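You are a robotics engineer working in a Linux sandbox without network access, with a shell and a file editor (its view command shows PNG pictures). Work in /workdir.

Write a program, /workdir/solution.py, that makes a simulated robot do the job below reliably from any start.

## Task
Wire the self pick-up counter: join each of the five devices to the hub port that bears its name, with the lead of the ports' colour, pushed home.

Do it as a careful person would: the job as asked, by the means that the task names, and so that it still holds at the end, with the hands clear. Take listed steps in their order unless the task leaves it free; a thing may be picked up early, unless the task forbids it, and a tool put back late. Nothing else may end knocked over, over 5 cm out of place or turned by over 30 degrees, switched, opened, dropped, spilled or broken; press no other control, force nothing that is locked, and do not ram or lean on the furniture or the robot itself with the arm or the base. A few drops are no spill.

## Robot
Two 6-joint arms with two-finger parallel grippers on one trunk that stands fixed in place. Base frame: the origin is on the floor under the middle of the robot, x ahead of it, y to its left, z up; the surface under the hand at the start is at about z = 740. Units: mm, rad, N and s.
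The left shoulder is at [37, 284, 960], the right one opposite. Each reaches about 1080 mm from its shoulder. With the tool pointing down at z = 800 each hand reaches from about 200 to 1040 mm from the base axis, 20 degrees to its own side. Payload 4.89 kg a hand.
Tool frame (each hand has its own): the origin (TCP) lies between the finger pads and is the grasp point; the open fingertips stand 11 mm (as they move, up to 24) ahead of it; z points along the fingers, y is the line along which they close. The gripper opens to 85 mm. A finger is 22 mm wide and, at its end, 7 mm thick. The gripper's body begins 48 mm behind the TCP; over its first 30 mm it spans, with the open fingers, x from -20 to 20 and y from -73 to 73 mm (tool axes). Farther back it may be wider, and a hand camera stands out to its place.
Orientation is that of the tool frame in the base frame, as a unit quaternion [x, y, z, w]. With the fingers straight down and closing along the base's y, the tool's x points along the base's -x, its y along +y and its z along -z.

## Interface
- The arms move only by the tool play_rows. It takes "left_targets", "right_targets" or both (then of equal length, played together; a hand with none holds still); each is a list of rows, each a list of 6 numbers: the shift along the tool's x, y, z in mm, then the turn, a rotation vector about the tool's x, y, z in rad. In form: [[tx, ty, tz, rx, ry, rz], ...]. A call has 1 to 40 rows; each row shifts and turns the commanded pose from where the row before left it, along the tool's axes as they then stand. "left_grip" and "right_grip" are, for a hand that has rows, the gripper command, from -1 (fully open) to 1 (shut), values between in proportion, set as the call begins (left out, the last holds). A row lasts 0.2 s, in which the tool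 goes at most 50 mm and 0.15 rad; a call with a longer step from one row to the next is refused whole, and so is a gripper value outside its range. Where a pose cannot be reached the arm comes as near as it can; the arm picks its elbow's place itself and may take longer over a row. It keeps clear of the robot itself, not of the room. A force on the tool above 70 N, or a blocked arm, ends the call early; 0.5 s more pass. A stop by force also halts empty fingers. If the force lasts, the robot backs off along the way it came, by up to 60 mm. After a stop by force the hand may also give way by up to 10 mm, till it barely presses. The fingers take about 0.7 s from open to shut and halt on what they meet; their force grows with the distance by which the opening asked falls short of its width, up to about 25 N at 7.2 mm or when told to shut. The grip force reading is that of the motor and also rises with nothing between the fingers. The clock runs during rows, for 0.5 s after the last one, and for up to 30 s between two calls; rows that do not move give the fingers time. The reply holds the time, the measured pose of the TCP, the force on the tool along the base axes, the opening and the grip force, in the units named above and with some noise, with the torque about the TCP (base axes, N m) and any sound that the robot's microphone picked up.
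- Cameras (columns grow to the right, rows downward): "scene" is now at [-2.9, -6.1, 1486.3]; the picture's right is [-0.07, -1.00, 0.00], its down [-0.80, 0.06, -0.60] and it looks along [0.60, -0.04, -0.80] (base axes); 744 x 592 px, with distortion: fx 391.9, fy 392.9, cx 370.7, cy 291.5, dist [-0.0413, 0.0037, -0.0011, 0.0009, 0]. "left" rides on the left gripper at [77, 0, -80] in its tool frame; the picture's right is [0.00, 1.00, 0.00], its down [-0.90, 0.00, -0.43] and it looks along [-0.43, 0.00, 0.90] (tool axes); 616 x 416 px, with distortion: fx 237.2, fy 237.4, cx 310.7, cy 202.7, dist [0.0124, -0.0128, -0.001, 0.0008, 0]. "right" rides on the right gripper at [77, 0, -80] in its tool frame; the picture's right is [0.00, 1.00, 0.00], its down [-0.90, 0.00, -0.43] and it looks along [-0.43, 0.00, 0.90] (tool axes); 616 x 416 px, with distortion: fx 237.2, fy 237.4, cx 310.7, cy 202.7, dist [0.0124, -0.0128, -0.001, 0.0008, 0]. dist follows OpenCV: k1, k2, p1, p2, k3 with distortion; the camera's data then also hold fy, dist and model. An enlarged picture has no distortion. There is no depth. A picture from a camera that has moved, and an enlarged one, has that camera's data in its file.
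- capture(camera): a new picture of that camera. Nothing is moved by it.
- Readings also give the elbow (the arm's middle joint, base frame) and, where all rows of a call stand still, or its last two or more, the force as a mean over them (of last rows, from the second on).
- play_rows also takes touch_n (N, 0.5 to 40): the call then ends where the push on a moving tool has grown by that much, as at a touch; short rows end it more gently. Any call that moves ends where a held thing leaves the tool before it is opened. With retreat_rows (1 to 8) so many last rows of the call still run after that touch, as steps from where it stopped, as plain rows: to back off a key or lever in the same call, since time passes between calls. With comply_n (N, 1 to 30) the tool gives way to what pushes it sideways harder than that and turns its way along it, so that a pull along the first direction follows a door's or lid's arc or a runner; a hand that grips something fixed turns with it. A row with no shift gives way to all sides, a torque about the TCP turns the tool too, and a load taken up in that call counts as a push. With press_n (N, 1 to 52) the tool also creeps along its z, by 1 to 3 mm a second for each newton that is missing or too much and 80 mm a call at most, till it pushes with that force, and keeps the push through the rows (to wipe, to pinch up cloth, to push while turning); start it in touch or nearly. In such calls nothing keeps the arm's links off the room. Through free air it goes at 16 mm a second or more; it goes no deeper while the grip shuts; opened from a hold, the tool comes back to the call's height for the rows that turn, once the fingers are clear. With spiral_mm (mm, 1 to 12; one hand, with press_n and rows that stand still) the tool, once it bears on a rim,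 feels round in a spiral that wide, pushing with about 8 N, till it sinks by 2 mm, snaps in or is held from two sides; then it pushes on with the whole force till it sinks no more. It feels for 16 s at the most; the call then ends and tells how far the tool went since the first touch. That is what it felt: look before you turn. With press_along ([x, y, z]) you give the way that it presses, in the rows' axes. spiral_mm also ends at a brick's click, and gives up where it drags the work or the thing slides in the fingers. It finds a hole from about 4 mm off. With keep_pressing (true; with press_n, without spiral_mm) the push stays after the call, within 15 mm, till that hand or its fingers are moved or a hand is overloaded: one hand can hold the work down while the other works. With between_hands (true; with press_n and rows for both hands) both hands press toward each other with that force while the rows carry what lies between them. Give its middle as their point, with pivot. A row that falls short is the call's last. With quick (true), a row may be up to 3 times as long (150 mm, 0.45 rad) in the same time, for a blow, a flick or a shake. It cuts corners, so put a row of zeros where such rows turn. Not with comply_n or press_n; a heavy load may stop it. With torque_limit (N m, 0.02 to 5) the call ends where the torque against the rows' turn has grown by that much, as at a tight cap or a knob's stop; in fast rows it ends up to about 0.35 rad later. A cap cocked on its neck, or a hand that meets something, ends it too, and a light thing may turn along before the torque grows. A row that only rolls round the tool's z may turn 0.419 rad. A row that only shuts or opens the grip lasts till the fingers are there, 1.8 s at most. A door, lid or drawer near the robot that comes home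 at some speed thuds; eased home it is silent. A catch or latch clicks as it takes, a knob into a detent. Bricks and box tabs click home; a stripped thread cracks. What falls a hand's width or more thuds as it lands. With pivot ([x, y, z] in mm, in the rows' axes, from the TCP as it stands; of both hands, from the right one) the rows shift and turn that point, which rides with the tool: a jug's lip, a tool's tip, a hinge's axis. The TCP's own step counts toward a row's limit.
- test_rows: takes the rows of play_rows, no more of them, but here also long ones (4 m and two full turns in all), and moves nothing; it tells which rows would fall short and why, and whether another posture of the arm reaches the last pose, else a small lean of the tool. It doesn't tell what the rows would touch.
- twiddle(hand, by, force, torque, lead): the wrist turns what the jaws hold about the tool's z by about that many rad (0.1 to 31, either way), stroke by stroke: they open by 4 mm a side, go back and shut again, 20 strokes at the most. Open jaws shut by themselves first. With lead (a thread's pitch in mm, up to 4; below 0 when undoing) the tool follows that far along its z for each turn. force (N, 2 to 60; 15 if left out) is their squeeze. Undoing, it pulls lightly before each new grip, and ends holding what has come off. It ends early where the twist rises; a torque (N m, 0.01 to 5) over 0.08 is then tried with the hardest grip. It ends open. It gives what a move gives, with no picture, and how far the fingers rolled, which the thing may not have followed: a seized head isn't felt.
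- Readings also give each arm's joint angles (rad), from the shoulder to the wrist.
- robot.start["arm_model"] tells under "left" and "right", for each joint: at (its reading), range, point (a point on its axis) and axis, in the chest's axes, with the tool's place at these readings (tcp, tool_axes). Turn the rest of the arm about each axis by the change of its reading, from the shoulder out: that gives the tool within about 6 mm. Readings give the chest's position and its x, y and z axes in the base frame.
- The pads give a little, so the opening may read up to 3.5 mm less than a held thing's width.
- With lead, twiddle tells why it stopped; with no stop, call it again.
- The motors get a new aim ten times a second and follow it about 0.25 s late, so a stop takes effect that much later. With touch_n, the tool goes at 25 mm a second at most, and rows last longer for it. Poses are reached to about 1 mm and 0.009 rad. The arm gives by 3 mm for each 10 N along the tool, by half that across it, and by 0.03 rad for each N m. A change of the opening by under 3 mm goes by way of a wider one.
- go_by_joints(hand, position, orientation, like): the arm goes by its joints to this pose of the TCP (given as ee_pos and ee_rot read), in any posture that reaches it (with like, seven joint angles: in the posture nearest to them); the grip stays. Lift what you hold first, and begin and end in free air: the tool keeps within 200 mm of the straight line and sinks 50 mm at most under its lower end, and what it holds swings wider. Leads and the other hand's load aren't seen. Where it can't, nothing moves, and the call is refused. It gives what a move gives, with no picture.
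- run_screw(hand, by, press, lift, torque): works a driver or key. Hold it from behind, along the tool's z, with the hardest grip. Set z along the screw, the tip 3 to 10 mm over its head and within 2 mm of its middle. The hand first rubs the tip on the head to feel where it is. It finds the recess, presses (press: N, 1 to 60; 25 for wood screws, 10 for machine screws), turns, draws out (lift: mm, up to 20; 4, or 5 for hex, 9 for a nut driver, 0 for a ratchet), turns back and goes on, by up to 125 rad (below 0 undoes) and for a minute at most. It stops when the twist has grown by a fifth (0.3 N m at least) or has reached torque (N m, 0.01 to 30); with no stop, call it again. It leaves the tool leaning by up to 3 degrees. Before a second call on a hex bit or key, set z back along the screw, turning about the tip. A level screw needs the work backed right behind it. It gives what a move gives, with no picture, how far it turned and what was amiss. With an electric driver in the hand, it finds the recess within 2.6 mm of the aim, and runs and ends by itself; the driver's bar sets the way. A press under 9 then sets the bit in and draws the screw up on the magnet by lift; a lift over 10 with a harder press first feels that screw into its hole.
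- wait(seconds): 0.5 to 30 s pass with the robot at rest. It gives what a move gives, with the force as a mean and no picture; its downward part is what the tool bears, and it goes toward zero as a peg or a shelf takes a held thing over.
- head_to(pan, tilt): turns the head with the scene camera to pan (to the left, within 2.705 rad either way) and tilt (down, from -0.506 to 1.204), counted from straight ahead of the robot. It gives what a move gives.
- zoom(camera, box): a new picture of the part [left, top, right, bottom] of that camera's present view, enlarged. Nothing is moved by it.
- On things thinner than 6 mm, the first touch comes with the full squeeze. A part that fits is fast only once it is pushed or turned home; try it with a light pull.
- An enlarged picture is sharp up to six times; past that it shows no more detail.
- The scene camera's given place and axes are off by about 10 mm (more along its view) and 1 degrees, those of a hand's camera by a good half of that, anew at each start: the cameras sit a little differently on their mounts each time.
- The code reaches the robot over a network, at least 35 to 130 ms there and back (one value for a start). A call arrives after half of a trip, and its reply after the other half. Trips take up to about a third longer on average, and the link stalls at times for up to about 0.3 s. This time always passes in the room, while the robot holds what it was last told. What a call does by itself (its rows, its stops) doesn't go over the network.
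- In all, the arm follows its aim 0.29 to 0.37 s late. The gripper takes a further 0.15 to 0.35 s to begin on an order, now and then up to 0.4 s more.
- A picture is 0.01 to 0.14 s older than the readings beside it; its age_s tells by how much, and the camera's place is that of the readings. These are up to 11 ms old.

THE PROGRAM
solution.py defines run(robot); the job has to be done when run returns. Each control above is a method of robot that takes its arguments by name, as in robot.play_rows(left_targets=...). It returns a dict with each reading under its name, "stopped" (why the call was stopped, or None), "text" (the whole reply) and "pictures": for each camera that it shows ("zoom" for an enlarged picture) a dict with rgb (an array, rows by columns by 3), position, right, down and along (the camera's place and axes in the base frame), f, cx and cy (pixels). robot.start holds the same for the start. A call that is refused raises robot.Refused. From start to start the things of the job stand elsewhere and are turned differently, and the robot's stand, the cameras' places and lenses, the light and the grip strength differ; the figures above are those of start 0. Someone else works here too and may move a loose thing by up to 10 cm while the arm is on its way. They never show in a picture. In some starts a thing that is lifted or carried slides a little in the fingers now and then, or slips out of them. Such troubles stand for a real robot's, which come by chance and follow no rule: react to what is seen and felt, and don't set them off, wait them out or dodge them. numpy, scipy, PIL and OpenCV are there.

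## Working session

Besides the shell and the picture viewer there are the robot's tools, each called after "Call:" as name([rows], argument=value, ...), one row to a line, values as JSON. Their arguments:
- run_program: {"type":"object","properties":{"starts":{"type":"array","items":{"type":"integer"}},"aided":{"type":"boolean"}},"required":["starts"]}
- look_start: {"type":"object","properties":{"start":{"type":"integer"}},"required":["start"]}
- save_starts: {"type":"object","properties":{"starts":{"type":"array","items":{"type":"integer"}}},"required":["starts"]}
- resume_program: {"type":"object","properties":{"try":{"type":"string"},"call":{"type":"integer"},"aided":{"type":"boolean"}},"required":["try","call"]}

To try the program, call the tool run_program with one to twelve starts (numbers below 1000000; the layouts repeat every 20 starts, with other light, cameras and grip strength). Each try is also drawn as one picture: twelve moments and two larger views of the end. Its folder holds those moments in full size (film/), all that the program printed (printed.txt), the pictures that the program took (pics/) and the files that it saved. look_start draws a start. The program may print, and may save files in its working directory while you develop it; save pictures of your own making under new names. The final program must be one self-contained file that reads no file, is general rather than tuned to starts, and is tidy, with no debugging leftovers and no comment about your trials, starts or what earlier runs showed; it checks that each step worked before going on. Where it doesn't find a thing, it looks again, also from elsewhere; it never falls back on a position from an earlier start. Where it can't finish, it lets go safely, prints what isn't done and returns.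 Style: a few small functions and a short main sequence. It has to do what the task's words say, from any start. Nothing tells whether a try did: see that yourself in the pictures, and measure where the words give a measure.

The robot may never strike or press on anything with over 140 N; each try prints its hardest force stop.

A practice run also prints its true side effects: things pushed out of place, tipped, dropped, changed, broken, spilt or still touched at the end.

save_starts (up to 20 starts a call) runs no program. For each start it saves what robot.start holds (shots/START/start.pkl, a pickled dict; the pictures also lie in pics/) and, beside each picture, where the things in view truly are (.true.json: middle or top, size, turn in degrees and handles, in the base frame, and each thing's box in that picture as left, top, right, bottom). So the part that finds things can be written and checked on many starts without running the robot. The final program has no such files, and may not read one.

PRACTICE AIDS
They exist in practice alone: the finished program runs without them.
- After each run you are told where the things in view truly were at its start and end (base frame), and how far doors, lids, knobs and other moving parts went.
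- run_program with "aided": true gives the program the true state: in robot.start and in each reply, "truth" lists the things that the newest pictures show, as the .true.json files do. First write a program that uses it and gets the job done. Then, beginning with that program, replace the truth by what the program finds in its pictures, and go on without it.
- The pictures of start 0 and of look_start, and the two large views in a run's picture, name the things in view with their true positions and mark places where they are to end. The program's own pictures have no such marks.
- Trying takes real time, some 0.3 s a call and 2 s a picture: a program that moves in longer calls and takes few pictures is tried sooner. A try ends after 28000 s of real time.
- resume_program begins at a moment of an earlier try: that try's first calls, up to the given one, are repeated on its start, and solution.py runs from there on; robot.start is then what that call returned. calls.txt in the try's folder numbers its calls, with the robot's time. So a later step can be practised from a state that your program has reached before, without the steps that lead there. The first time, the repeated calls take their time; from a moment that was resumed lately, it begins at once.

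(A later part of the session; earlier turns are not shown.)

View /workdir/tmp/scene4.png

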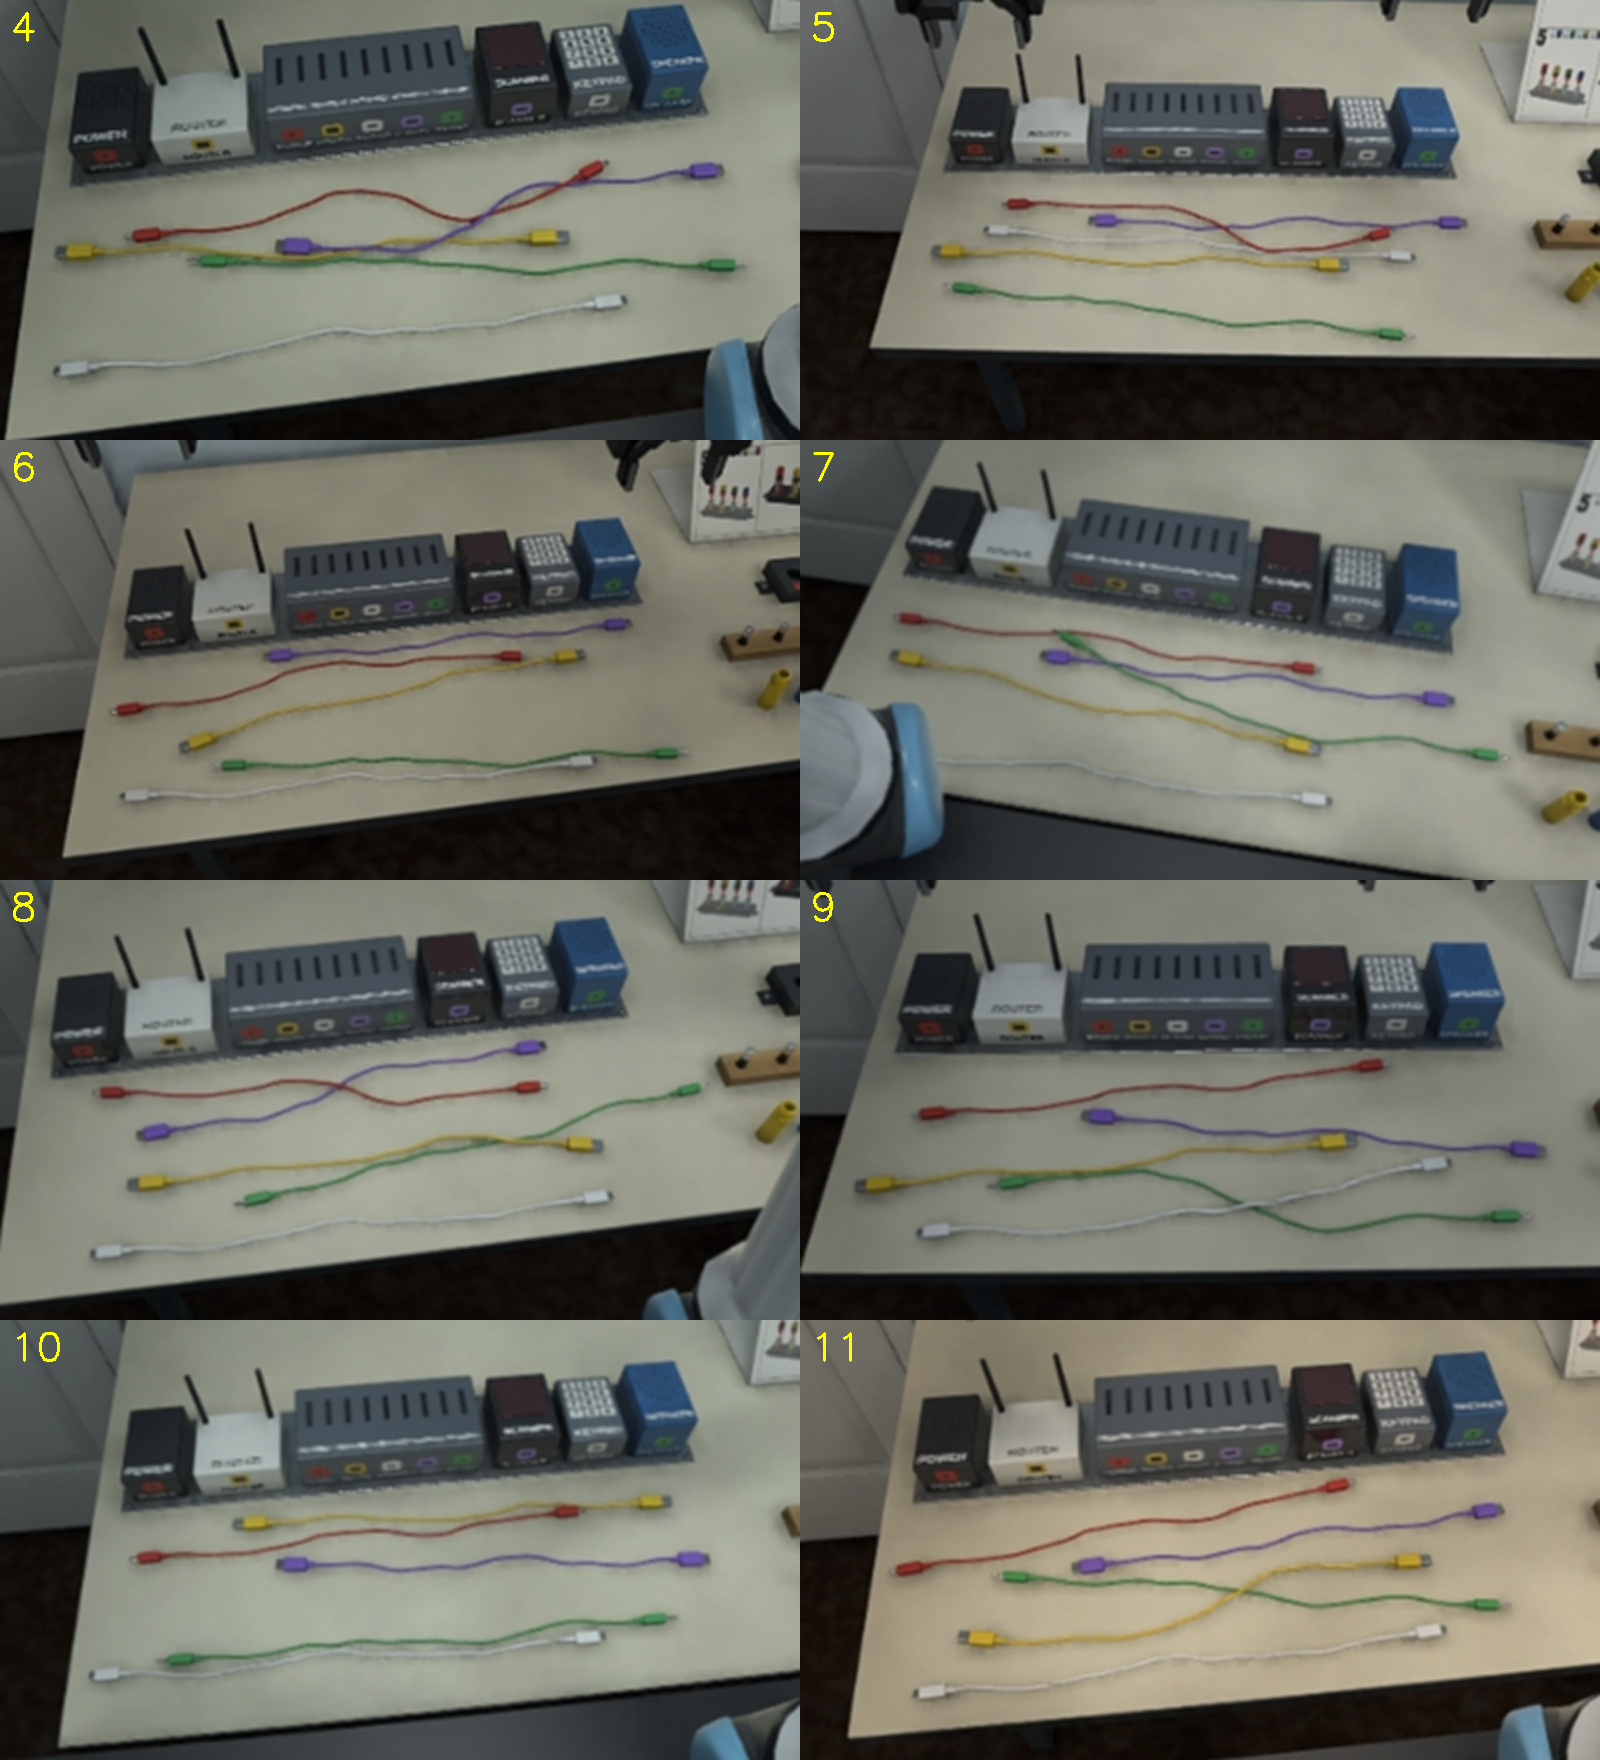

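View /workdir/tmp/scene12.png

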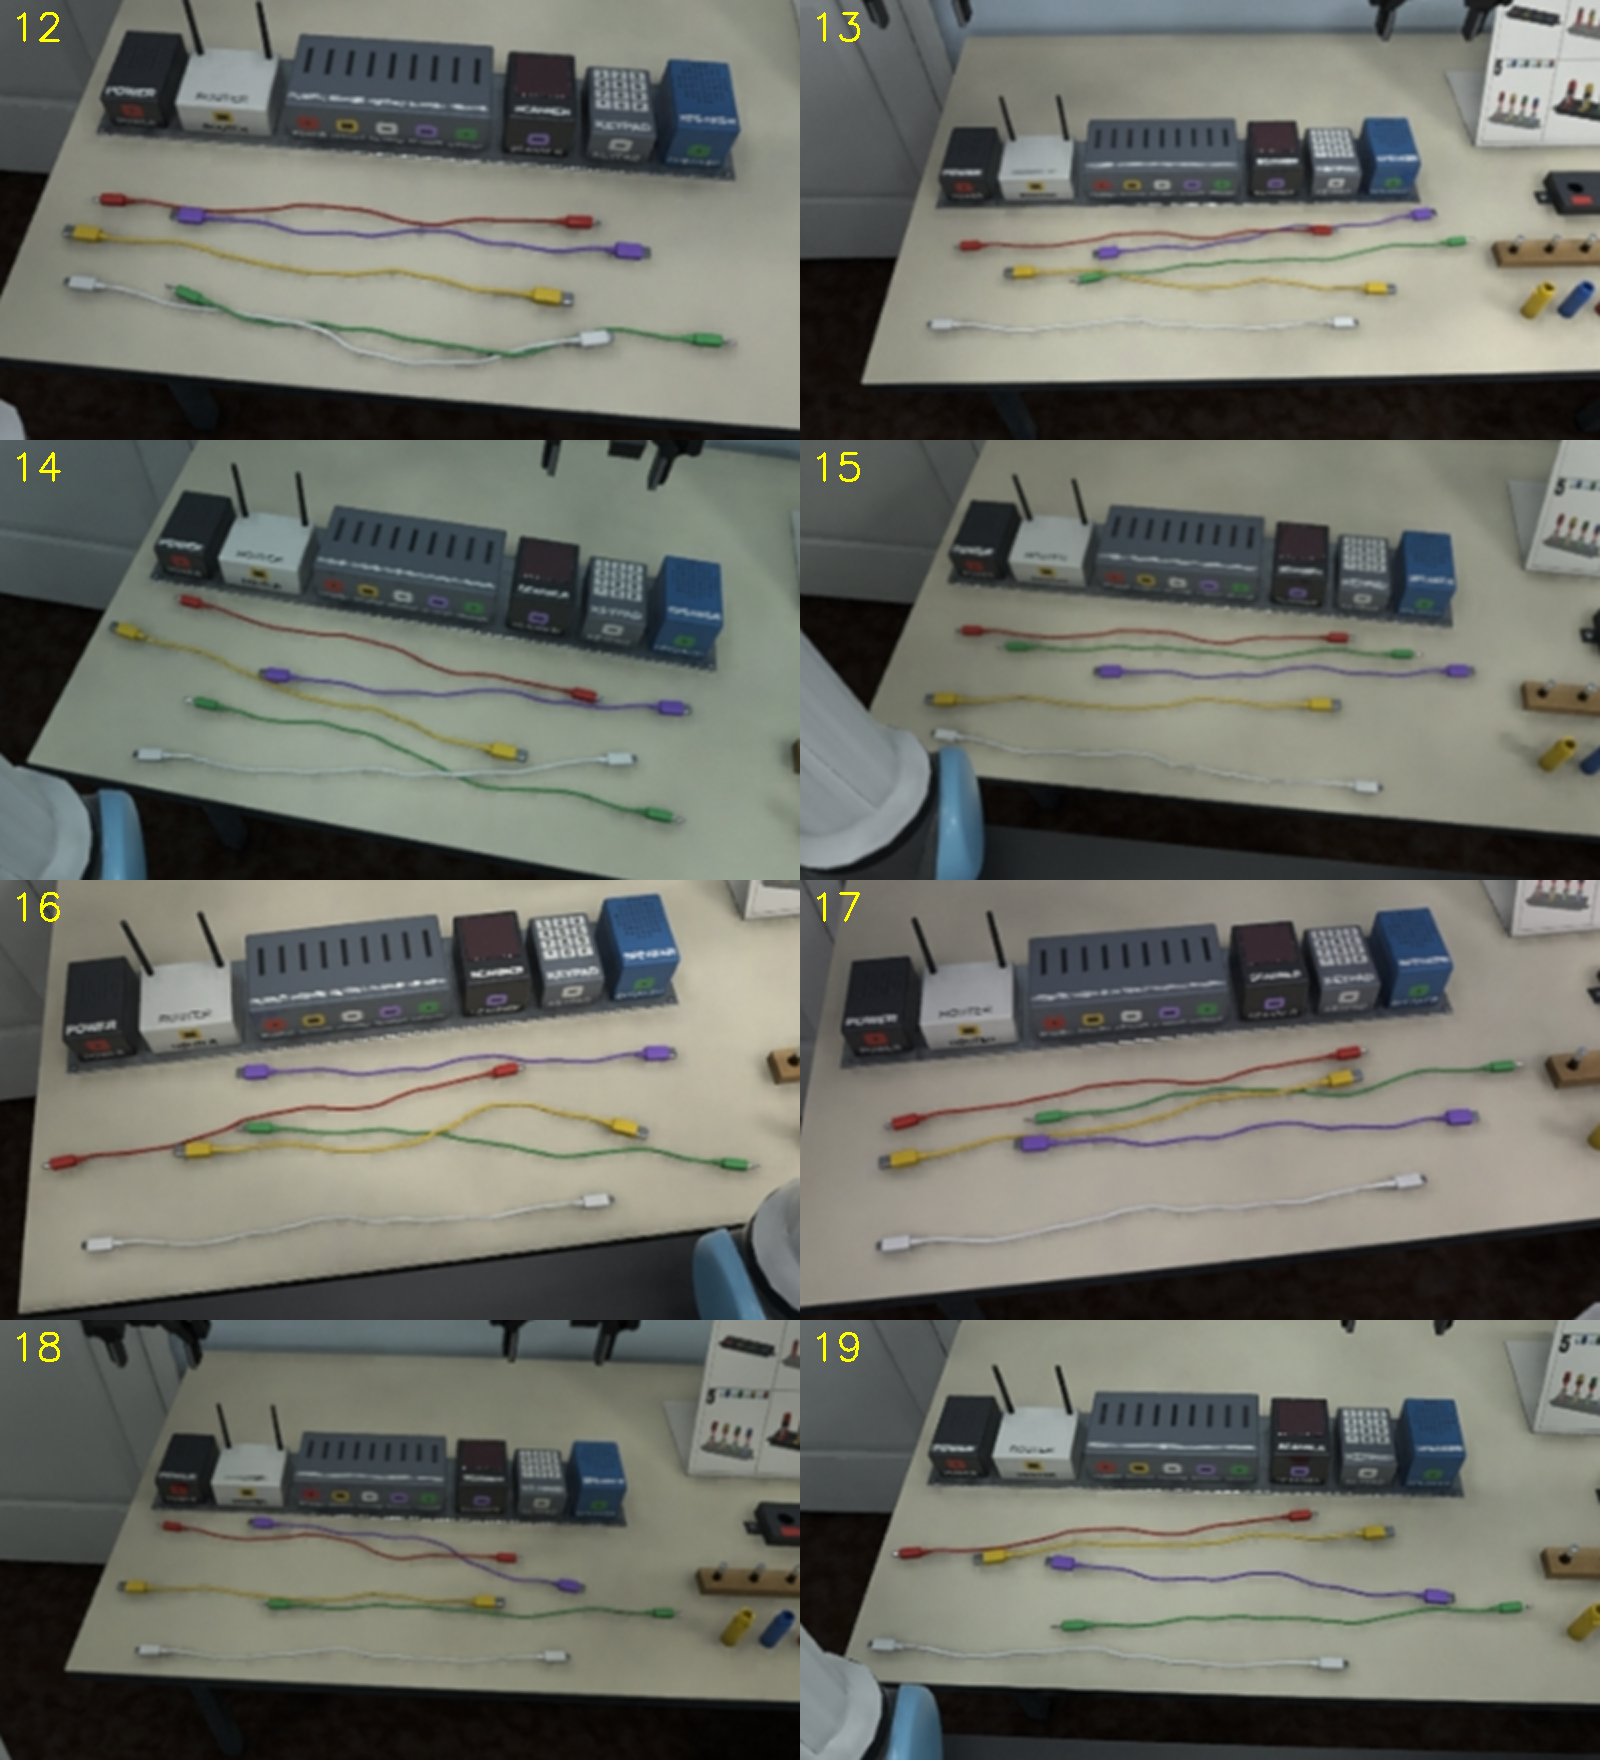

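```bash
cd /workdir; cat > base.py <<'EOF'
import numpy as np, cv2, pickle, time, os
from scipy.spatial.transform import Rotation as Rot

def down(yaw, pitch=0.0):
    return Rot.from_euler('z', yaw).as_matrix() @ Rot.from_euler('y', -pitch).as_matrix() @ np.diag([-1., 1., -1.])

class Bot:
    def __init__(s, robot):
        s.r = robot; s.last = robot.start; s.n = 0
        s.cmd = {h: s.pose(h) for h in ('left', 'right')}
    def pose(s, h):
        return np.array(s.last[h+'_ee_pos'], float), Rot.from_quat(s.last[h+'_ee_rot']).as_matrix()
    def rows(s, h, p, R, step=40., ang=0.12):
        p0, R0 = s.cmd[h]
        rv = Rot.from_matrix(R0.T @ R).as_rotvec()
        n = int(max(1, np.ceil(np.linalg.norm(p-p0)/step), np.ceil(np.linalg.norm(rv)/ang)))
        out = []
        for i in range(n):
            Ri = R0 @ Rot.from_rotvec(rv*i/n).as_matrix()
            out.append([*map(float, Ri.T @ (p-p0)/n), *map(float, rv/n)])
        return out
    def move(s, h, p, R=None, step=40., grip=None, hold=0, **kw):
        p = np.array(p, float); R = s.cmd[h][1] if R is None else R
        rows = s.rows(h, p, R, step) + [[0.]*6]*hold
        for i in range(0, len(rows), 40):
            a = {h+'_targets': rows[i:i+40]}
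            if grip is not None: a[h+'_grip'] = grip
            s.last = s.r.play_rows(**a, **kw)
        s.cmd[h] = (p, R)
        if s.last['stopped']: s.cmd[h] = s.pose(h)
        q, Q = s.pose(h)
        print(h, 'to', p.round(1), 'at', q, 'rot err', Rot.from_matrix(R.T@Q).as_rotvec().round(4), 'F', s.last[h+'_force'], 'open', s.last[h+'_opening'], s.last[h+'_grip_force'], 't', s.last['clock'], s.last['stopped'])
        return s.last
    def save(s, name, rep):
        pickle.dump({k: v for k, v in rep.items()}, open(name+'.pkl', 'wb'))
        return rep
EOF
cat > e1.py <<'EOF'
def run(robot):
    b = Bot(robot)
    print(os.getcwd(), os.listdir('.'), os.path.exists('/workdir/base.py'))
    print([a for a in dir(robot) if not a.startswith('_')])
    r = b.save('z0', robot.zoom(camera='scene', box=[200, 200, 530, 380]))
    print(r['text']); print({k: (v if k != 'rgb' else v.shape) for k, v in r['pictures']['zoom'].items()})
    r = b.save('z1', robot.zoom(camera='scene', box=[290, 220, 414, 300]))
    print({k: (v if k != 'rgb' else v.shape) for k, v in r['pictures']['zoom'].items()})
    r = b.move('left', [560, 230, 860], down(0)); print(r['text']); print(r['pictures'].keys())
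    b.save('c0', robot.capture(camera='left'))
    r = b.save('z2', robot.zoom(camera='left', box=[160, 100, 460, 300]))
    print({k: (v if k != 'rgb' else v.shape) for k, v in r['pictures']['zoom'].items()})
    b.move('right', [500, -300, 1000], down(0))
    r = b.move('left', [570, 0, 810], down(0, 0.5))
    b.save('c1', robot.capture(camera='left'))
    b.save('z3', robot.zoom(camera='left', box=[160, 100, 460, 300]))
    b.save('z4', robot.zoom(camera='left', box=[260, 160, 360, 230]))
    r = b.move('right', [570, -270, 810], down(0, 0.5))
    b.save('c2', robot.capture(camera='right'))
    b.save('z5', robot.zoom(camera='right', box=[160, 100, 460, 300]))
    for g in (0, 0.5, 0.7, 1.0):
        b.move('right', b.cmd['right'][0], grip=g, hold=4)
EOF
cat base.py e1.py > solution.py
```

```text
(no output)
```

Call:
run_program(starts=[0], aided=true)

```text
start 0: the program ran to its end; ended at 17 s after 17 calls; force stops 0; side effects: none; picture: runs/003_start0/film.png
truly, at the start (base frame, mm): red lead middle [512.0, 51.0, 747.0]; red plug middle [557.0, 289.0, 746.0], turned -16.0 degrees; red plug middle [586.0, -165.0, 748.0], turned -138.0 degrees; purple lead middle [542.0, -67.0, 742.0]; purple plug middle [568.0, 161.0, 745.0], turned -9.0 degrees; purple plug middle [510.0, -294.0, 745.0], turned 173.0 degrees; yellow lead middle [513.0, -46.0, 744.0]; yellow plug middle [454.0, 187.0, 746.0], turned 11.0 degrees; yellow plug middle [597.0, -273.0, 746.0], turned -160.0 degrees; green lead middle [535.0, -157.0, 744.0]; green plug middle [489.0, 102.0, 745.0], turned 12.0 degrees; green plug middle [569.0, -418.0, 745.0], turned -171.0 degrees; white lead middle [397.0, 12.0, 742.0]; white plug middle [409.0, 272.0, 745.0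], turned -2.0 degrees; white plug middle [387.0, -248.0, 745.0], turned 178.0 degrees; battery middle [511.0, -517.0, 767.0], turned -90.0 degrees
truly, at the end (base frame, mm): red lead middle [512.0, 51.0, 747.0]; red plug middle [557.0, 289.0, 746.0], turned -16.0 degrees; red plug middle [586.0, -165.0, 748.0], turned -138.0 degrees; purple lead middle [542.0, -67.0, 742.0]; purple plug middle [568.0, 161.0, 745.0], turned -9.0 degrees; purple plug middle [510.0, -294.0, 745.0], turned 173.0 degrees; yellow lead middle [513.0, -46.0, 744.0]; yellow plug middle [454.0, 187.0, 746.0], turned 11.0 degrees; yellow plug middle [597.0, -273.0, 746.0], turned -160.0 degrees; green lead middle [535.0, -157.0, 744.0]; green plug middle [489.0, 102.0, 745.0], turned 12.0 degrees; green plug middle [569.0, -418.0, 745.0], turned -171.0 degrees; white lead middle [397.0, 12.0, 742.0]; white plug middle [409.0, 272.0, 745.0], turned -2.0 degrees; white plug middle [387.0, -248.0, 745.0], turned 178.0 degrees; tag barrel middle [421.0, -517.0, 772.0], turned -90.0 degrees
, -0.6035]), 'along': array([ 0.6019, -0.0446, -0.7974]), 'f': 874.7, 'cx': 385.4, 'cy': 298.0, 'age_s': 0.051, 'rgb': (590, 744, 3)}
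{'position': array([  -2.9,   -6.1, 1486.3]), 'right': array([-0.074 , -0.9973,  0.    ]), 'down': array([-0.7952,  0.059 , -0.6035]), 'along': array([ 0.6019, -0.0446, -0.7974]), 'f': 2345.0, 'cx': 484.3, 'cy': 483.3, 'age_s': 0.024, 'rgb': (590, 744, 3)}
left to [560. 230. 860.] at [559.1 227.7 858.2] rot err [0. 0. 0.] F [-0.3, 0.7, 0.2] open 85.1 0.2 t 2.2 None
clock: 2.2
left_ee_pos: [559.1, 227.7, 858.2]
left_ee_rot: [0.0, 1.0, 0.0, 0.0]
left_force: [-0.3, 0.7, 0.2]
left_wrist_torque: [-0.02, -0.02, -0.01]
left_opening: 85.1
left_grip_force: 0.2
left_joint angles: [0.113, 0.307, 0.0, 2.005, 2.311, 1.571, 0.113]
left_elbow: [186.6, 399.2, 1366.6]
right_ee_pos: [529.5, -272.6, 1064.7]
right_ee_rot: [0.0, 1.0, 0.0, 0.0]
right_force: [-0.1, -0.2, 0.4]
right_wrist_torque: [0.01, 0.03, 0.0]
right_opening: 85.2
right_grip_force: 0.0
right_joint angles: [0.028, -0.024, 0.0, 1.798, 1.772, 1.571, 0.028]
right_elbow: [48.6, -412.6, 1383.6]
left joints allow a turn about the tool's z of: [3.142, -2.793]
chest position: [-0.0, 0.1, 960.0]
chest axes: [[1.0, 0.0, -0.0001], [0.0, 1.0, 0.0], [0.0001, 0.0, 1.0]]
head pan, tilt: [-0.073, 0.923]
dict_keys([])
{'position': array([481.1, 227.7, 938.7]), 'right': array([-1.5e-03,  1.0e+00,  7.0e-04]), 'down': array([0.9024, 0.001 , 0.4309]), 'along': array([ 0.4309,  0.0014, -0.9024]), 'f': 488.1, 'cx': 309.7, 'cy': 213.7, 'age_s': 0.035, 'rgb': (417, 616, 3)}
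right to [ 500. -300. 1000.] at [ 500.8 -299.8 1000.8] rot err [-0.002  0.     0.   ] F [0.1, -0.4, -0.7] open 85.2 0.2 t 3.6 None
left to [570.   0. 810.] at [ 5.700e+02 -6.000e-01  8.085e+02] rot err [ 0.     -0.0011  0.    ] F [0.1, -0.9, 0.2] open 85.1 0.1 t 5.7 None
right to [ 570. -270.  810.] at [ 570.9 -269.9  808.9] rot err [ 0.0039  0.0071 -0.001 ] F [-0.2, -0.2, -0.5] open 85.2 0.0 t 8.0 None
right to [ 570. -270.  810.] at [ 570.9 -270.   808.7] rot err [ 0.0039  0.0047 -0.001 ] F [-0.5, -0.2, -0.3] open 41.9 0.1 t 10.6 None
right to [ 570. -270.  810.] at [ 570.9 -270.   808.7] rot err [ 0.0039  0.0047 -0.001 ] F [-0.4, -0.8, -0.4] open 21.3 0.1 t 13.0 None
right to [ 570. -270.  810.] at [ 570.9 -270.   808.7] rot err [ 0.0039  0.0047 -0.001 ] F [-0.2, -1.2, 0.5] open 13.5 0.0 t 15.1 None
right to [ 570. -270.  810.] at [ 570.9 -270.   808.7] rot err [ 0.0039  0.0047 -0.001 ] F [-0.7, 0.3, 0.9] open 0.0 19.1 t 17.2 None
```

```bash
cd /workdir; ls -R runs/003_start0; cat runs/003_start0/calls.txt; head -c 3000 runs/003_start0/printed.txt
```

```text
runs/003_start0:
c0.pkl
c1.pkl
c2.pkl
calls.txt
film
film.png
pics
printed.txt
solution.py
z0.pkl
z1.pkl
z2.pkl
z3.pkl
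z4.pkl
z5.pkl

runs/003_start0/film:
00_0s.png
01_0s.png
02_6s.png
03_6s.png
04_6s.png
05_6s.png
06_13s.png
07_13s.png
08_13s.png
09_13s.png
10_17s.png
11_17s.png

runs/003_start0/pics:
000_left.json
000_left.png
000_right.json
000_right.png
000_scene.json
000_scene.png
001_zoom.json
001_zoom.png
002_zoom.json
002_zoom.png
004_left.json
004_left.png
005_zoom.json
005_zoom.png
009_left.json
009_left.png
010_zoom.json
010_zoom.png
011_zoom.json
011_zoom.png
013_right.json
013_right.png
014_zoom.json
014_zoom.png
1 0.1 s zoom
2 0.3 s zoom
3 2.2 s play_rows
4 2.3 s capture
5 2.5 s zoom
6 3.6 s play_rows
7 5.7 s play_rows
8 5.8 s capture
9 5.9 s zoom
10 6.1 s zoom
11 8.0 s play_rows
12 8.1 s capture
13 8.3 s zoom
14 10.6 s play_rows
15 13.0 s play_rows
16 15.1 s play_rows
17 17.2 s play_rows
/workdir/runs/003_start0 ['.link', 'solution.py', 'printed.txt', 'pics'] True
['Refused', 'start']
2.23 times; it has an f, cx and cy of its own
{'position': array([  -2.9,   -6.1, 1486.3]), 'right': array([-0.074 , -0.9973,  0.    ]), 'down': array([-0.7952,  0.059 , -0.6035]), 'along': array([ 0.6019, -0.0446, -0.7974]), 'f': 874.7, 'cx': 385.4, 'cy': 298.0, 'age_s': 0.051, 'rgb': (590, 744, 3)}
{'position': array([  -2.9,   -6.1, 1486.3]), 'right': array([-0.074 , -0.9973,  0.    ]), 'down': array([-0.7952,  0.059 , -0.6035]), 'along': array([ 0.6019, -0.0446, -0.7974]), 'f': 2345.0, 'cx': 484.3, 'cy': 483.3, 'age_s': 0.024, 'rgb': (590, 744, 3)}
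left to [560. 230. 860.] at [559.1 227.7 858.2] rot err [0. 0. 0.] F [-0.3, 0.7, 0.2] open 85.1 0.2 t 2.2 None
clock: 2.2
left_ee_pos: [559.1, 227.7, 858.2]
left_ee_rot: [0.0, 1.0, 0.0, 0.0]
left_force: [-0.3, 0.7, 0.2]
left_wrist_torque: [-0.02, -0.02, -0.01]
left_opening: 85.1
left_grip_force: 0.2
left_joint angles: [0.113, 0.307, 0.0, 2.005, 2.311, 1.571, 0.113]
left_elbow: [186.6, 399.2, 1366.6]
right_ee_pos: [529.5, -272.6, 1064.7]
right_ee_rot: [0.0, 1.0, 0.0, 0.0]
right_force: [-0.1, -0.2, 0.4]
right_wrist_torque: [0.01, 0.03, 0.0]
right_opening: 85.2
right_grip_force: 0.0
right_joint angles: [0.028, -0.024, 0.0, 1.798, 1.772, 1.571, 0.028]
right_elbow: [48.6, -412.6, 1383.6]
left joints allow a turn about the tool's z of: [3.142, -2.793]
chest position: [-0.0, 0.1, 960.0]
chest axes: [[1.0, 0.0, -0.0001], [0.0, 1.0, 0.0], [0.0001, 0.0, 1.0]]
head pan, tilt: [-0.073, 0.923]
dict_keys([])
{'position': array([481.1, 227.7, 938.7]), 'right': array([-1.5e-03,  1.0e+00,  7.0e-04]), 'down': array([0.9024, 0.001 , 0.4309]), 'along': array([ 0.4309,  0.0014, -0.9024]), 'f': 488.1, 'cx': 309.7, 'cy': 213.7, 'age_s': 0.035, 'rgb': (417, 616, 3)}
right to [ 500. -300. 1000.] at [ 500.8 -299.8 1000.8] rot err [-0.002  0.     0.   ] F [0.1, -0.4, -0.7] open 85.2 0.2 t 3.6 None
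left to [570.   0. 810.] at [ 5.700e+02 -6.000e-01  8.085e+02] rot err [ 0.     -0.0011  0.    ] F [0.1, -0.9, 0.2] open 85.1 0.1 t 5.7 None
right to [ 570. -270.  810.] at [ 570.9 -269.9  808.9] rot err [ 0.0039  0.0071 -0.001 ] F [-0.2, -0.2, -0.5] open 85.2 0.0 t 8.0 None
right to [ 570. -270.  810.] at [ 570.9 -270.   808.7] rot err [ 0.0039  0.0047 -0.001 ] F [-0.5, -0.2, -0.3] open 41.9 0.1 t 10.6 None
right to [ 570. -270.  810.] at [ 570.9 -270.   808.7] rot err [ 0.0039  0.0047 -0.001 ] F [-0.4, -0.8, -0.4] open 21.3 0.1 t 13.0 None
right to [ 570. -270.  810.] at [ 570.9 -270.   808.7] rot err [ 0.0039  0.0047 -0.001 ] F [-0.2, -1.2, 0.5] open 13.5 0.0 t 15.1 None
right to [ 570. -270.  810.] at [ 570.9 -270.   808.7] rot err [ 0.0039  0.0047 -0.001 ] F [-0.7, 0.3, 0.9] open 0.0 19.1 t 17.2 None
```

```bash
cd /workdir; cat > mont.py <<'EOF'
import sys, cv2, numpy as np, os
def mont(out, files, cols=2, scale=1.0, gain=1.0):
    ims=[]
    for f in files:
        im=cv2.imread(f) if isinstance(f,str) else f
        if scale!=1: im=cv2.resize(im,None,fx=scale,fy=scale,interpolation=cv2.INTER_AREA if scale<1 else cv2.INTER_CUBIC)
        im=np.clip(im*gain,0,255).astype(np.uint8)
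        if isinstance(f,str): cv2.putText(im,os.path.basename(f)[:-4],(4,16),0,0.5,(0,255,255),1)
        ims.append(im)
    h=max(i.shape[0] for i in ims); w=max(i.shape[1] for i in ims)
    rows=(len(ims)+cols-1)//cols
    M=np.zeros((rows*h,cols*w,3),np.uint8)
    for k,i in enumerate(ims): M[k//cols*h:k//cols*h+i.shape[0],k%cols*w:k%cols*w+i.shape[1]]=i
    cv2.imwrite(out,M)
if __name__=='__main__':
    mont(sys.argv[1],sys.argv[5:],int(sys.argv[2]),float(sys.argv[3]),float(sys.argv[4]))
EOF
cd runs/003_start0/pics; python3 /workdir/mont.py /workdir/tmp/a.png 2 1 1.3 001_zoom.png 002_zoom.png;  python3 /workdir/mont.py /workdir/tmp/b.png 2 1 1.3 004_left.png 005_zoom.png 009_left.png 010_zoom.png 011_zoom.png 014_zoom.png
```

```text
(no output)
```

View /workdir/tmp/a.png

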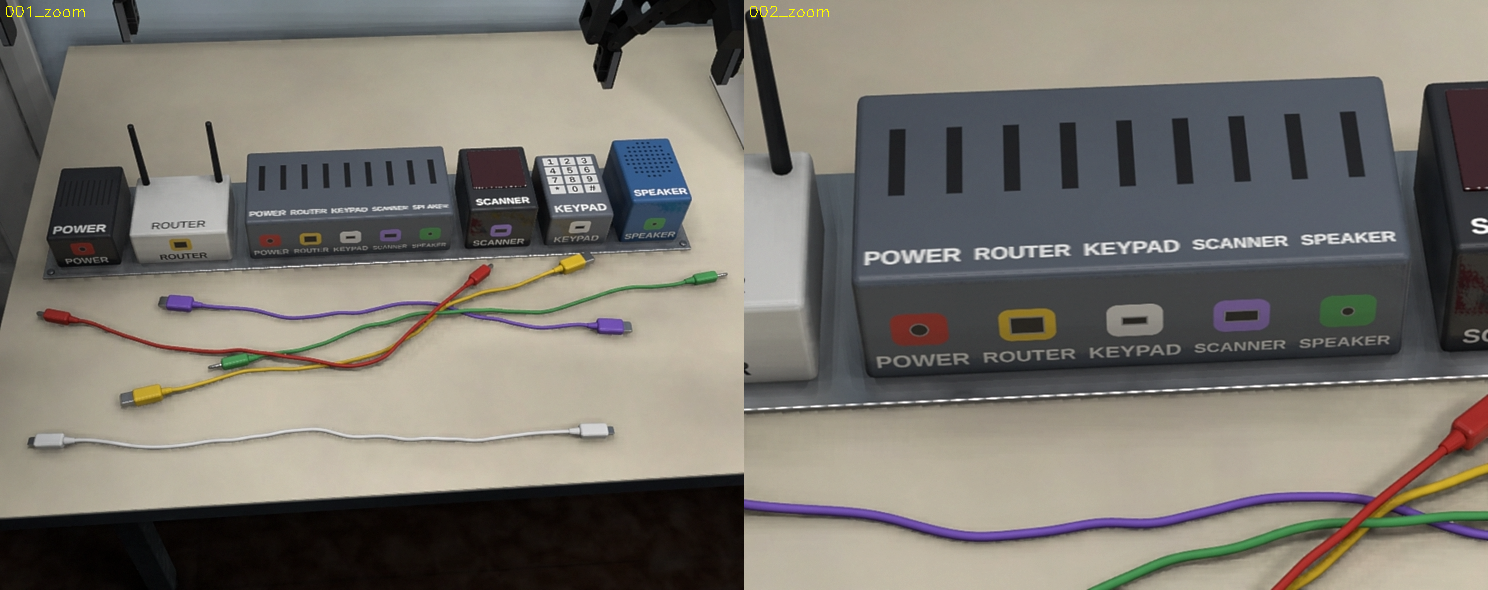

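View /workdir/tmp/b.png

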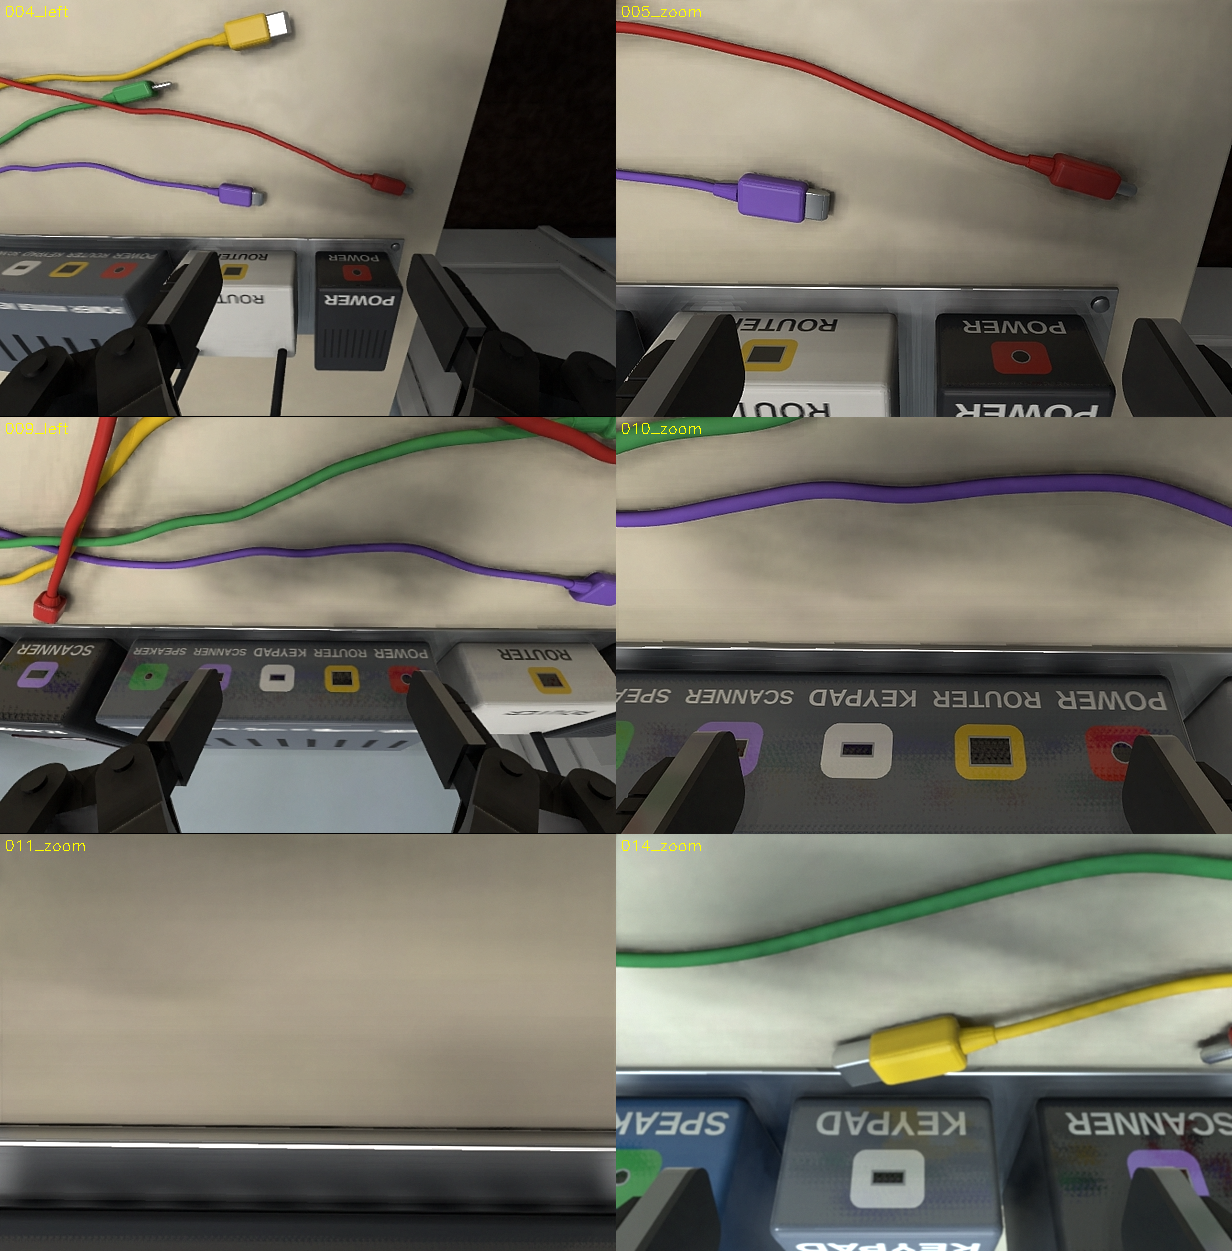

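```bash
cd /workdir; cat >> base.py <<'EOF'
    def settle(s, h, p, R, n=2):
        for i in range(n):
            q, Q = s.pose(h)
            row = [*map(float, Q.T @ (p-q)), *map(float, Rot.from_matrix(Q.T@R).as_rotvec())]
            s.last = s.r.play_rows(**{h+'_targets': [row, [0.]*6]})
            q, Q = s.pose(h)
            print('   settle', (q-p).round(2), Rot.from_matrix(R.T@Q).as_rotvec().round(4))

CAM_P = np.array([77., 0, -80])
CAM_R = np.array([[0, -0.9025, -0.4307], [1., 0, 0], [0, -0.4307, 0.9025]])
def view_pose(target, az, el, dist, roll=0.0):
    a = np.array([np.cos(el)*np.cos(az), np.cos(el)*np.sin(az), -np.sin(el)])
    r = np.array([-np.sin(az), np.cos(az), 0])
    C = np.column_stack([r, np.cross(a, r), a]) @ Rot.from_euler('z', roll).as_matrix()
    R = Rot.from_matrix(C @ CAM_R.T).as_matrix()
    return np.array(target) - dist*a - R @ CAM_P, R
EOF
cat > e2.py <<'EOF'
def run(robot):
    b = Bot(robot)
    k = 0
    b.move('right', [450, -420, 1000], down(0))
    for h, ys in (('left', (220, 120, 0, -100)), ('right', (-290, -200, -80, 40))):
        V = [(0, .7, 200, 0), (.5, .6, 200, 0), (-.5, .9, 220, 0.3), (0.1, .6, 210, -0.4)]
        for j, y in enumerate(ys):
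            for i in range(2):
                az, el, d, roll = V[(j+2*i+j//2) % 4]
                p, R = view_pose([645, y, 775], az, el, d, roll)
                b.move(h, p, R, hold=2)
                if k % 3 == 0: b.settle(h, p, R)
                b.save('v%02d_%s' % (k, h), robot.zoom(camera=h, box=[123, 40, 493, 290]))
                k += 1
        b.move(h, [450, 420 if h == 'left' else -420, 1000], down(0))
EOF
cat base.py e2.py > solution.py; python3 -c "
exec(open('base.py').read())
for v in [(0, .7, 200, 0), (.5, .6, 200, 0), (-.5, .9, 220, 0.3), (0.1, .6, 210, -0.4)]:
    p,R=view_pose([645,0,775],*v); print(p.round(), (p+R@[0,50,11]).round(), (p+R@[0,-50,11]).round(), (p+R@CAM_P).round())
"
```

```text
[595.   0. 863.] [600.  50. 853.] [600. -50. 853.] [492.   0. 904.]
[594. -28. 857.] [575.  19. 848.] [623. -69. 848.] [500. -79. 888.]
[601.  13. 886.] [637.  49. 884.] [570. -24. 866.] [525.  66. 947.]
[576.   7. 861.] [566.  50. 835.] [597. -39. 868.] [473. -17. 894.]
```

Call:
run_program(starts=[0])

```text
start 0: the program ran to its end; ended at 62 s after 47 calls; force stops 0; side effects: none; picture: runs/004_start0/film.png
truly, at the start (base frame, mm): red lead middle [512.0, 51.0, 747.0]; red plug middle [557.0, 289.0, 746.0], turned -16.0 degrees; red plug middle [586.0, -165.0, 748.0], turned -138.0 degrees; purple lead middle [542.0, -67.0, 742.0]; purple plug middle [568.0, 161.0, 745.0], turned -9.0 degrees; purple plug middle [510.0, -294.0, 745.0], turned 173.0 degrees; yellow lead middle [513.0, -46.0, 744.0]; yellow plug middle [454.0, 187.0, 746.0], turned 11.0 degrees; yellow plug middle [597.0, -273.0, 746.0], turned -160.0 degrees; green lead middle [535.0, -157.0, 744.0]; green plug middle [489.0, 102.0, 745.0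], turned 12.0 degrees; green plug middle [569.0, -418.0, 745.0], turned -171.0 degrees; white lead middle [397.0, 12.0, 742.0]; white plug middle [409.0, 272.0, 745.0], turned -2.0 degrees; white plug middle [387.0, -248.0, 745.0], turned 178.0 degrees; battery middle [511.0, -517.0, 767.0], turned -90.0 degrees
truly, at the end (base frame, mm): red lead middle [512.0, 51.0, 747.0]; red plug middle [557.0, 289.0, 746.0], turned -16.0 degrees; red plug middle [586.0, -165.0, 748.0], turned -138.0 degrees; purple lead middle [542.0, -67.0, 742.0]; purple plug middle [568.0, 161.0, 745.0], turned -9.0 degrees; purple plug middle [510.0, -294.0, 745.0], turned 173.0 degrees; yellow lead middle [513.0, -46.0, 744.0]; yellow plug middle [454.0, 187.0, 746.0], turned 11.0 degrees; yellow plug middle [597.0, -273.0, 746.0], turned -160.0 degrees; green lead middle [535.0, -157.0, 744.0]; green plug middle [489.0, 102.0, 745.0], turned 12.0 degrees; green plug middle [569.0, -418.0, 745.0], turned -171.0 degrees; white lead middle [397.0, 12.0, 742.0]; white plug middle [409.0, 272.0, 745.0], turned -2.0 degrees; white plug middle [387.0, -248.0, 745.0], turned 178.0 degrees; tag barrel middle [421.0, -517.0, 772.0], turned -90.0 degrees
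.4] rot err [ 0.0014 -0.0064  0.0026] F [1.0, -0.5, -0.1] open 85.1 0.1 t 14.6 None
   settle [0.36 0.13 0.48] [ 0.0019  0.0038 -0.003 ]
   settle [-0.84  0.03 -0.62] [-0.0028  0.001   0.0007]
left to [575.8   6.8 860.7] at [574.9   6.9 857.5] rot err [-0.0028  0.001   0.0007] F [0.3, 0.5, -0.9] open 85.1 0.1 t 18.8 None
left to [593.8 -28.  857.4] at [593.5 -27.  856.1] rot err [ 0.0006 -0.0053  0.0033] F [-0.2, -0.3, -0.3] open 85.1 0.0 t 20.8 None
left to [ 595.2 -100.   862.8] at [595.7 -98.4 862.6] rot err [-0.002  -0.0057  0.0004] F [0.6, 0.0, -0.1] open 85.1 0.1 t 23.1 None
   settle [ 0.21 -0.6   0.24] [-0.002   0.0025  0.0004]
   settle [-0.59  0.4  -0.96] [-0.002   0.0025  0.0004]
left to [600.5 -87.5 885.6] at [600.3 -86.5 885.3] rot err [ 0.0073  0.0023 -0.0025] F [0.1, -0.2, 0.0] open 85.1 0.0 t 28.2 None
left to [ 450.  420. 1000.] at [ 451.   421.6 1001. ] rot err [0.006 0.    0.   ] F [0.0, -0.5, 0.4] open 85.1 0.1 t 31.9 None
right to [ 595.2 -290.   862.8] at [ 593.3 -288.4  862.9] rot err [0.     0.0006 0.    ] F [0.4, -0.3, 0.3] open 85.2 0.1 t 34.2 None
right to [ 600.5 -277.5  885.6] at [ 600.5 -277.5  884.9] rot err [ 0.004  -0.0007 -0.0025] F [0.0, -0.8, -0.2] open 85.2 0.1 t 36.9 None
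   settle [ 0.99 -0.31  0.4 ] [-0.0065 -0.001   0.0012]
   settle [-0.41  0.99  1.2 ] [-0.0023  0.004   0.0005]
right to [ 593.8 -228.   857.4] at [ 592.9 -227.4  858.4] rot err [-0.0015  0.0051  0.0049] F [0.4, -0.2, -0.3] open 85.2 0.1 t 42.6 None
right to [ 575.8 -193.2  860.7] at [ 574.7 -193.2  861.2] rot err [ 0.0013 -0.0001 -0.0001] F [-0.8, -0.8, -0.8] open 85.2 0.1 t 44.7 None
right to [575.8 -73.2 860.7] at [572.5 -74.  859.1] rot err [ 0.0011 -0.0009 -0.0024] F [-0.6, -0.7, -0.2] open 85.2 0.0 t 46.6 None
   settle [0.46 0.63 1.38] [ 0.0013 -0.0001 -0.0001]
   settle [0.36 0.53 0.28] [ 0.0013 -0.0001 -0.0001]
right to [ 593.8 -108.   857.4] at [ 595.6 -108.3  859.5] rot err [-0.0049  0.0018  0.0053] F [0.4, -0.1, 0.3] open 85.2 0.0 t 50.9 None
right to [595.2  40.  862.8] at [596.8  41.4 864.2] rot err [-0.002   0.0045  0.0004] F [0.8, -0.8, 1.1] open 85.2 0.1 t 53.2 None
right to [600.5  52.5 885.6] at [603.5  53.7 886.8] rot err [-0.0009  0.0053  0.0068] F [0.6, -0.2, -0.8] open 85.2 0.2 t 55.9 None
   settle [-0.51 -0.61  0.1 ] [ 0.0019  0.0002 -0.0041]
   settle [-0.61  0.29  0.3 ] [ 0.0038 -0.0006 -0.0043]
right to [ 450. -420. 1000.] at [ 448.7 -419.9  997.9] rot err [-0.002 -0.004  0.006] F [0.6, 0.1, -0.1] open 85.2 0.0 t 61.8 None
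```

```bash
cd /workdir; cat runs/004_start0/printed.txt | cut -c1-130 | head -14; cd runs/004_start0/pics; python3 /workdir/mont.py /workdir/tmp/a.png 4 0.65 1.2 *zoom.png
```

```text
right to [ 450. -420. 1000.] at [ 448.2 -422.1  999. ] rot err [-0.004 -0.002  0.   ] F [-0.2, -0.3, 0.5] open 85.2 0.0 t 1.8 None
left to [595.2 220.  862.8] at [596.6 218.5 864.4] rot err [0.     0.0025 0.    ] F [0.3, -0.3, -0.2] open 85.1 0.1 t 4.1 None
   settle [ 0.21 -0.5  -0.76] [0.     0.0025 0.    ]
   settle [-0.69  0.9  -0.66] [ 0.     -0.0057  0.    ]
left to [600.5 232.5 885.6] at [598.4 235.1 884.4] rot err [-0.0079 -0.0047  0.001 ] F [-0.3, -0.5, -0.2] open 85.1 0.1 t 9.1 None
left to [593.8  92.  857.4] at [592.6  93.4 855.1] rot err [ 0.0067 -0.0075 -0.0003] F [0.6, 1.1, -0.2] open 85.1 0.2 t 12.5 None
left to [575.8 126.8 860.7] at [574.  127.1 859.4] rot err [ 0.0014 -0.0064  0.0026] F [1.0, -0.5, -0.1] open 85.1 0.1 t 14.6 None
   settle [0.36 0.13 0.48] [ 0.0019  0.0038 -0.003 ]
   settle [-0.84  0.03 -0.62] [-0.0028  0.001   0.0007]
left to [575.8   6.8 860.7] at [574.9   6.9 857.5] rot err [-0.0028  0.001   0.0007] F [0.3, 0.5, -0.9] open 85.1 0.1 t 18.8 None
left to [593.8 -28.  857.4] at [593.5 -27.  856.1] rot err [ 0.0006 -0.0053  0.0033] F [-0.2, -0.3, -0.3] open 85.1 0.0 t 20.8 Non
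left to [ 595.2 -100.   862.8] at [595.7 -98.4 862.6] rot err [-0.002  -0.0057  0.0004] F [0.6, 0.0, -0.1] open 85.1 0.1 t 23.1 No
   settle [ 0.21 -0.6   0.24] [-0.002   0.0025  0.0004]
   settle [-0.59  0.4  -0.96] [-0.002   0.0025  0.0004]
```

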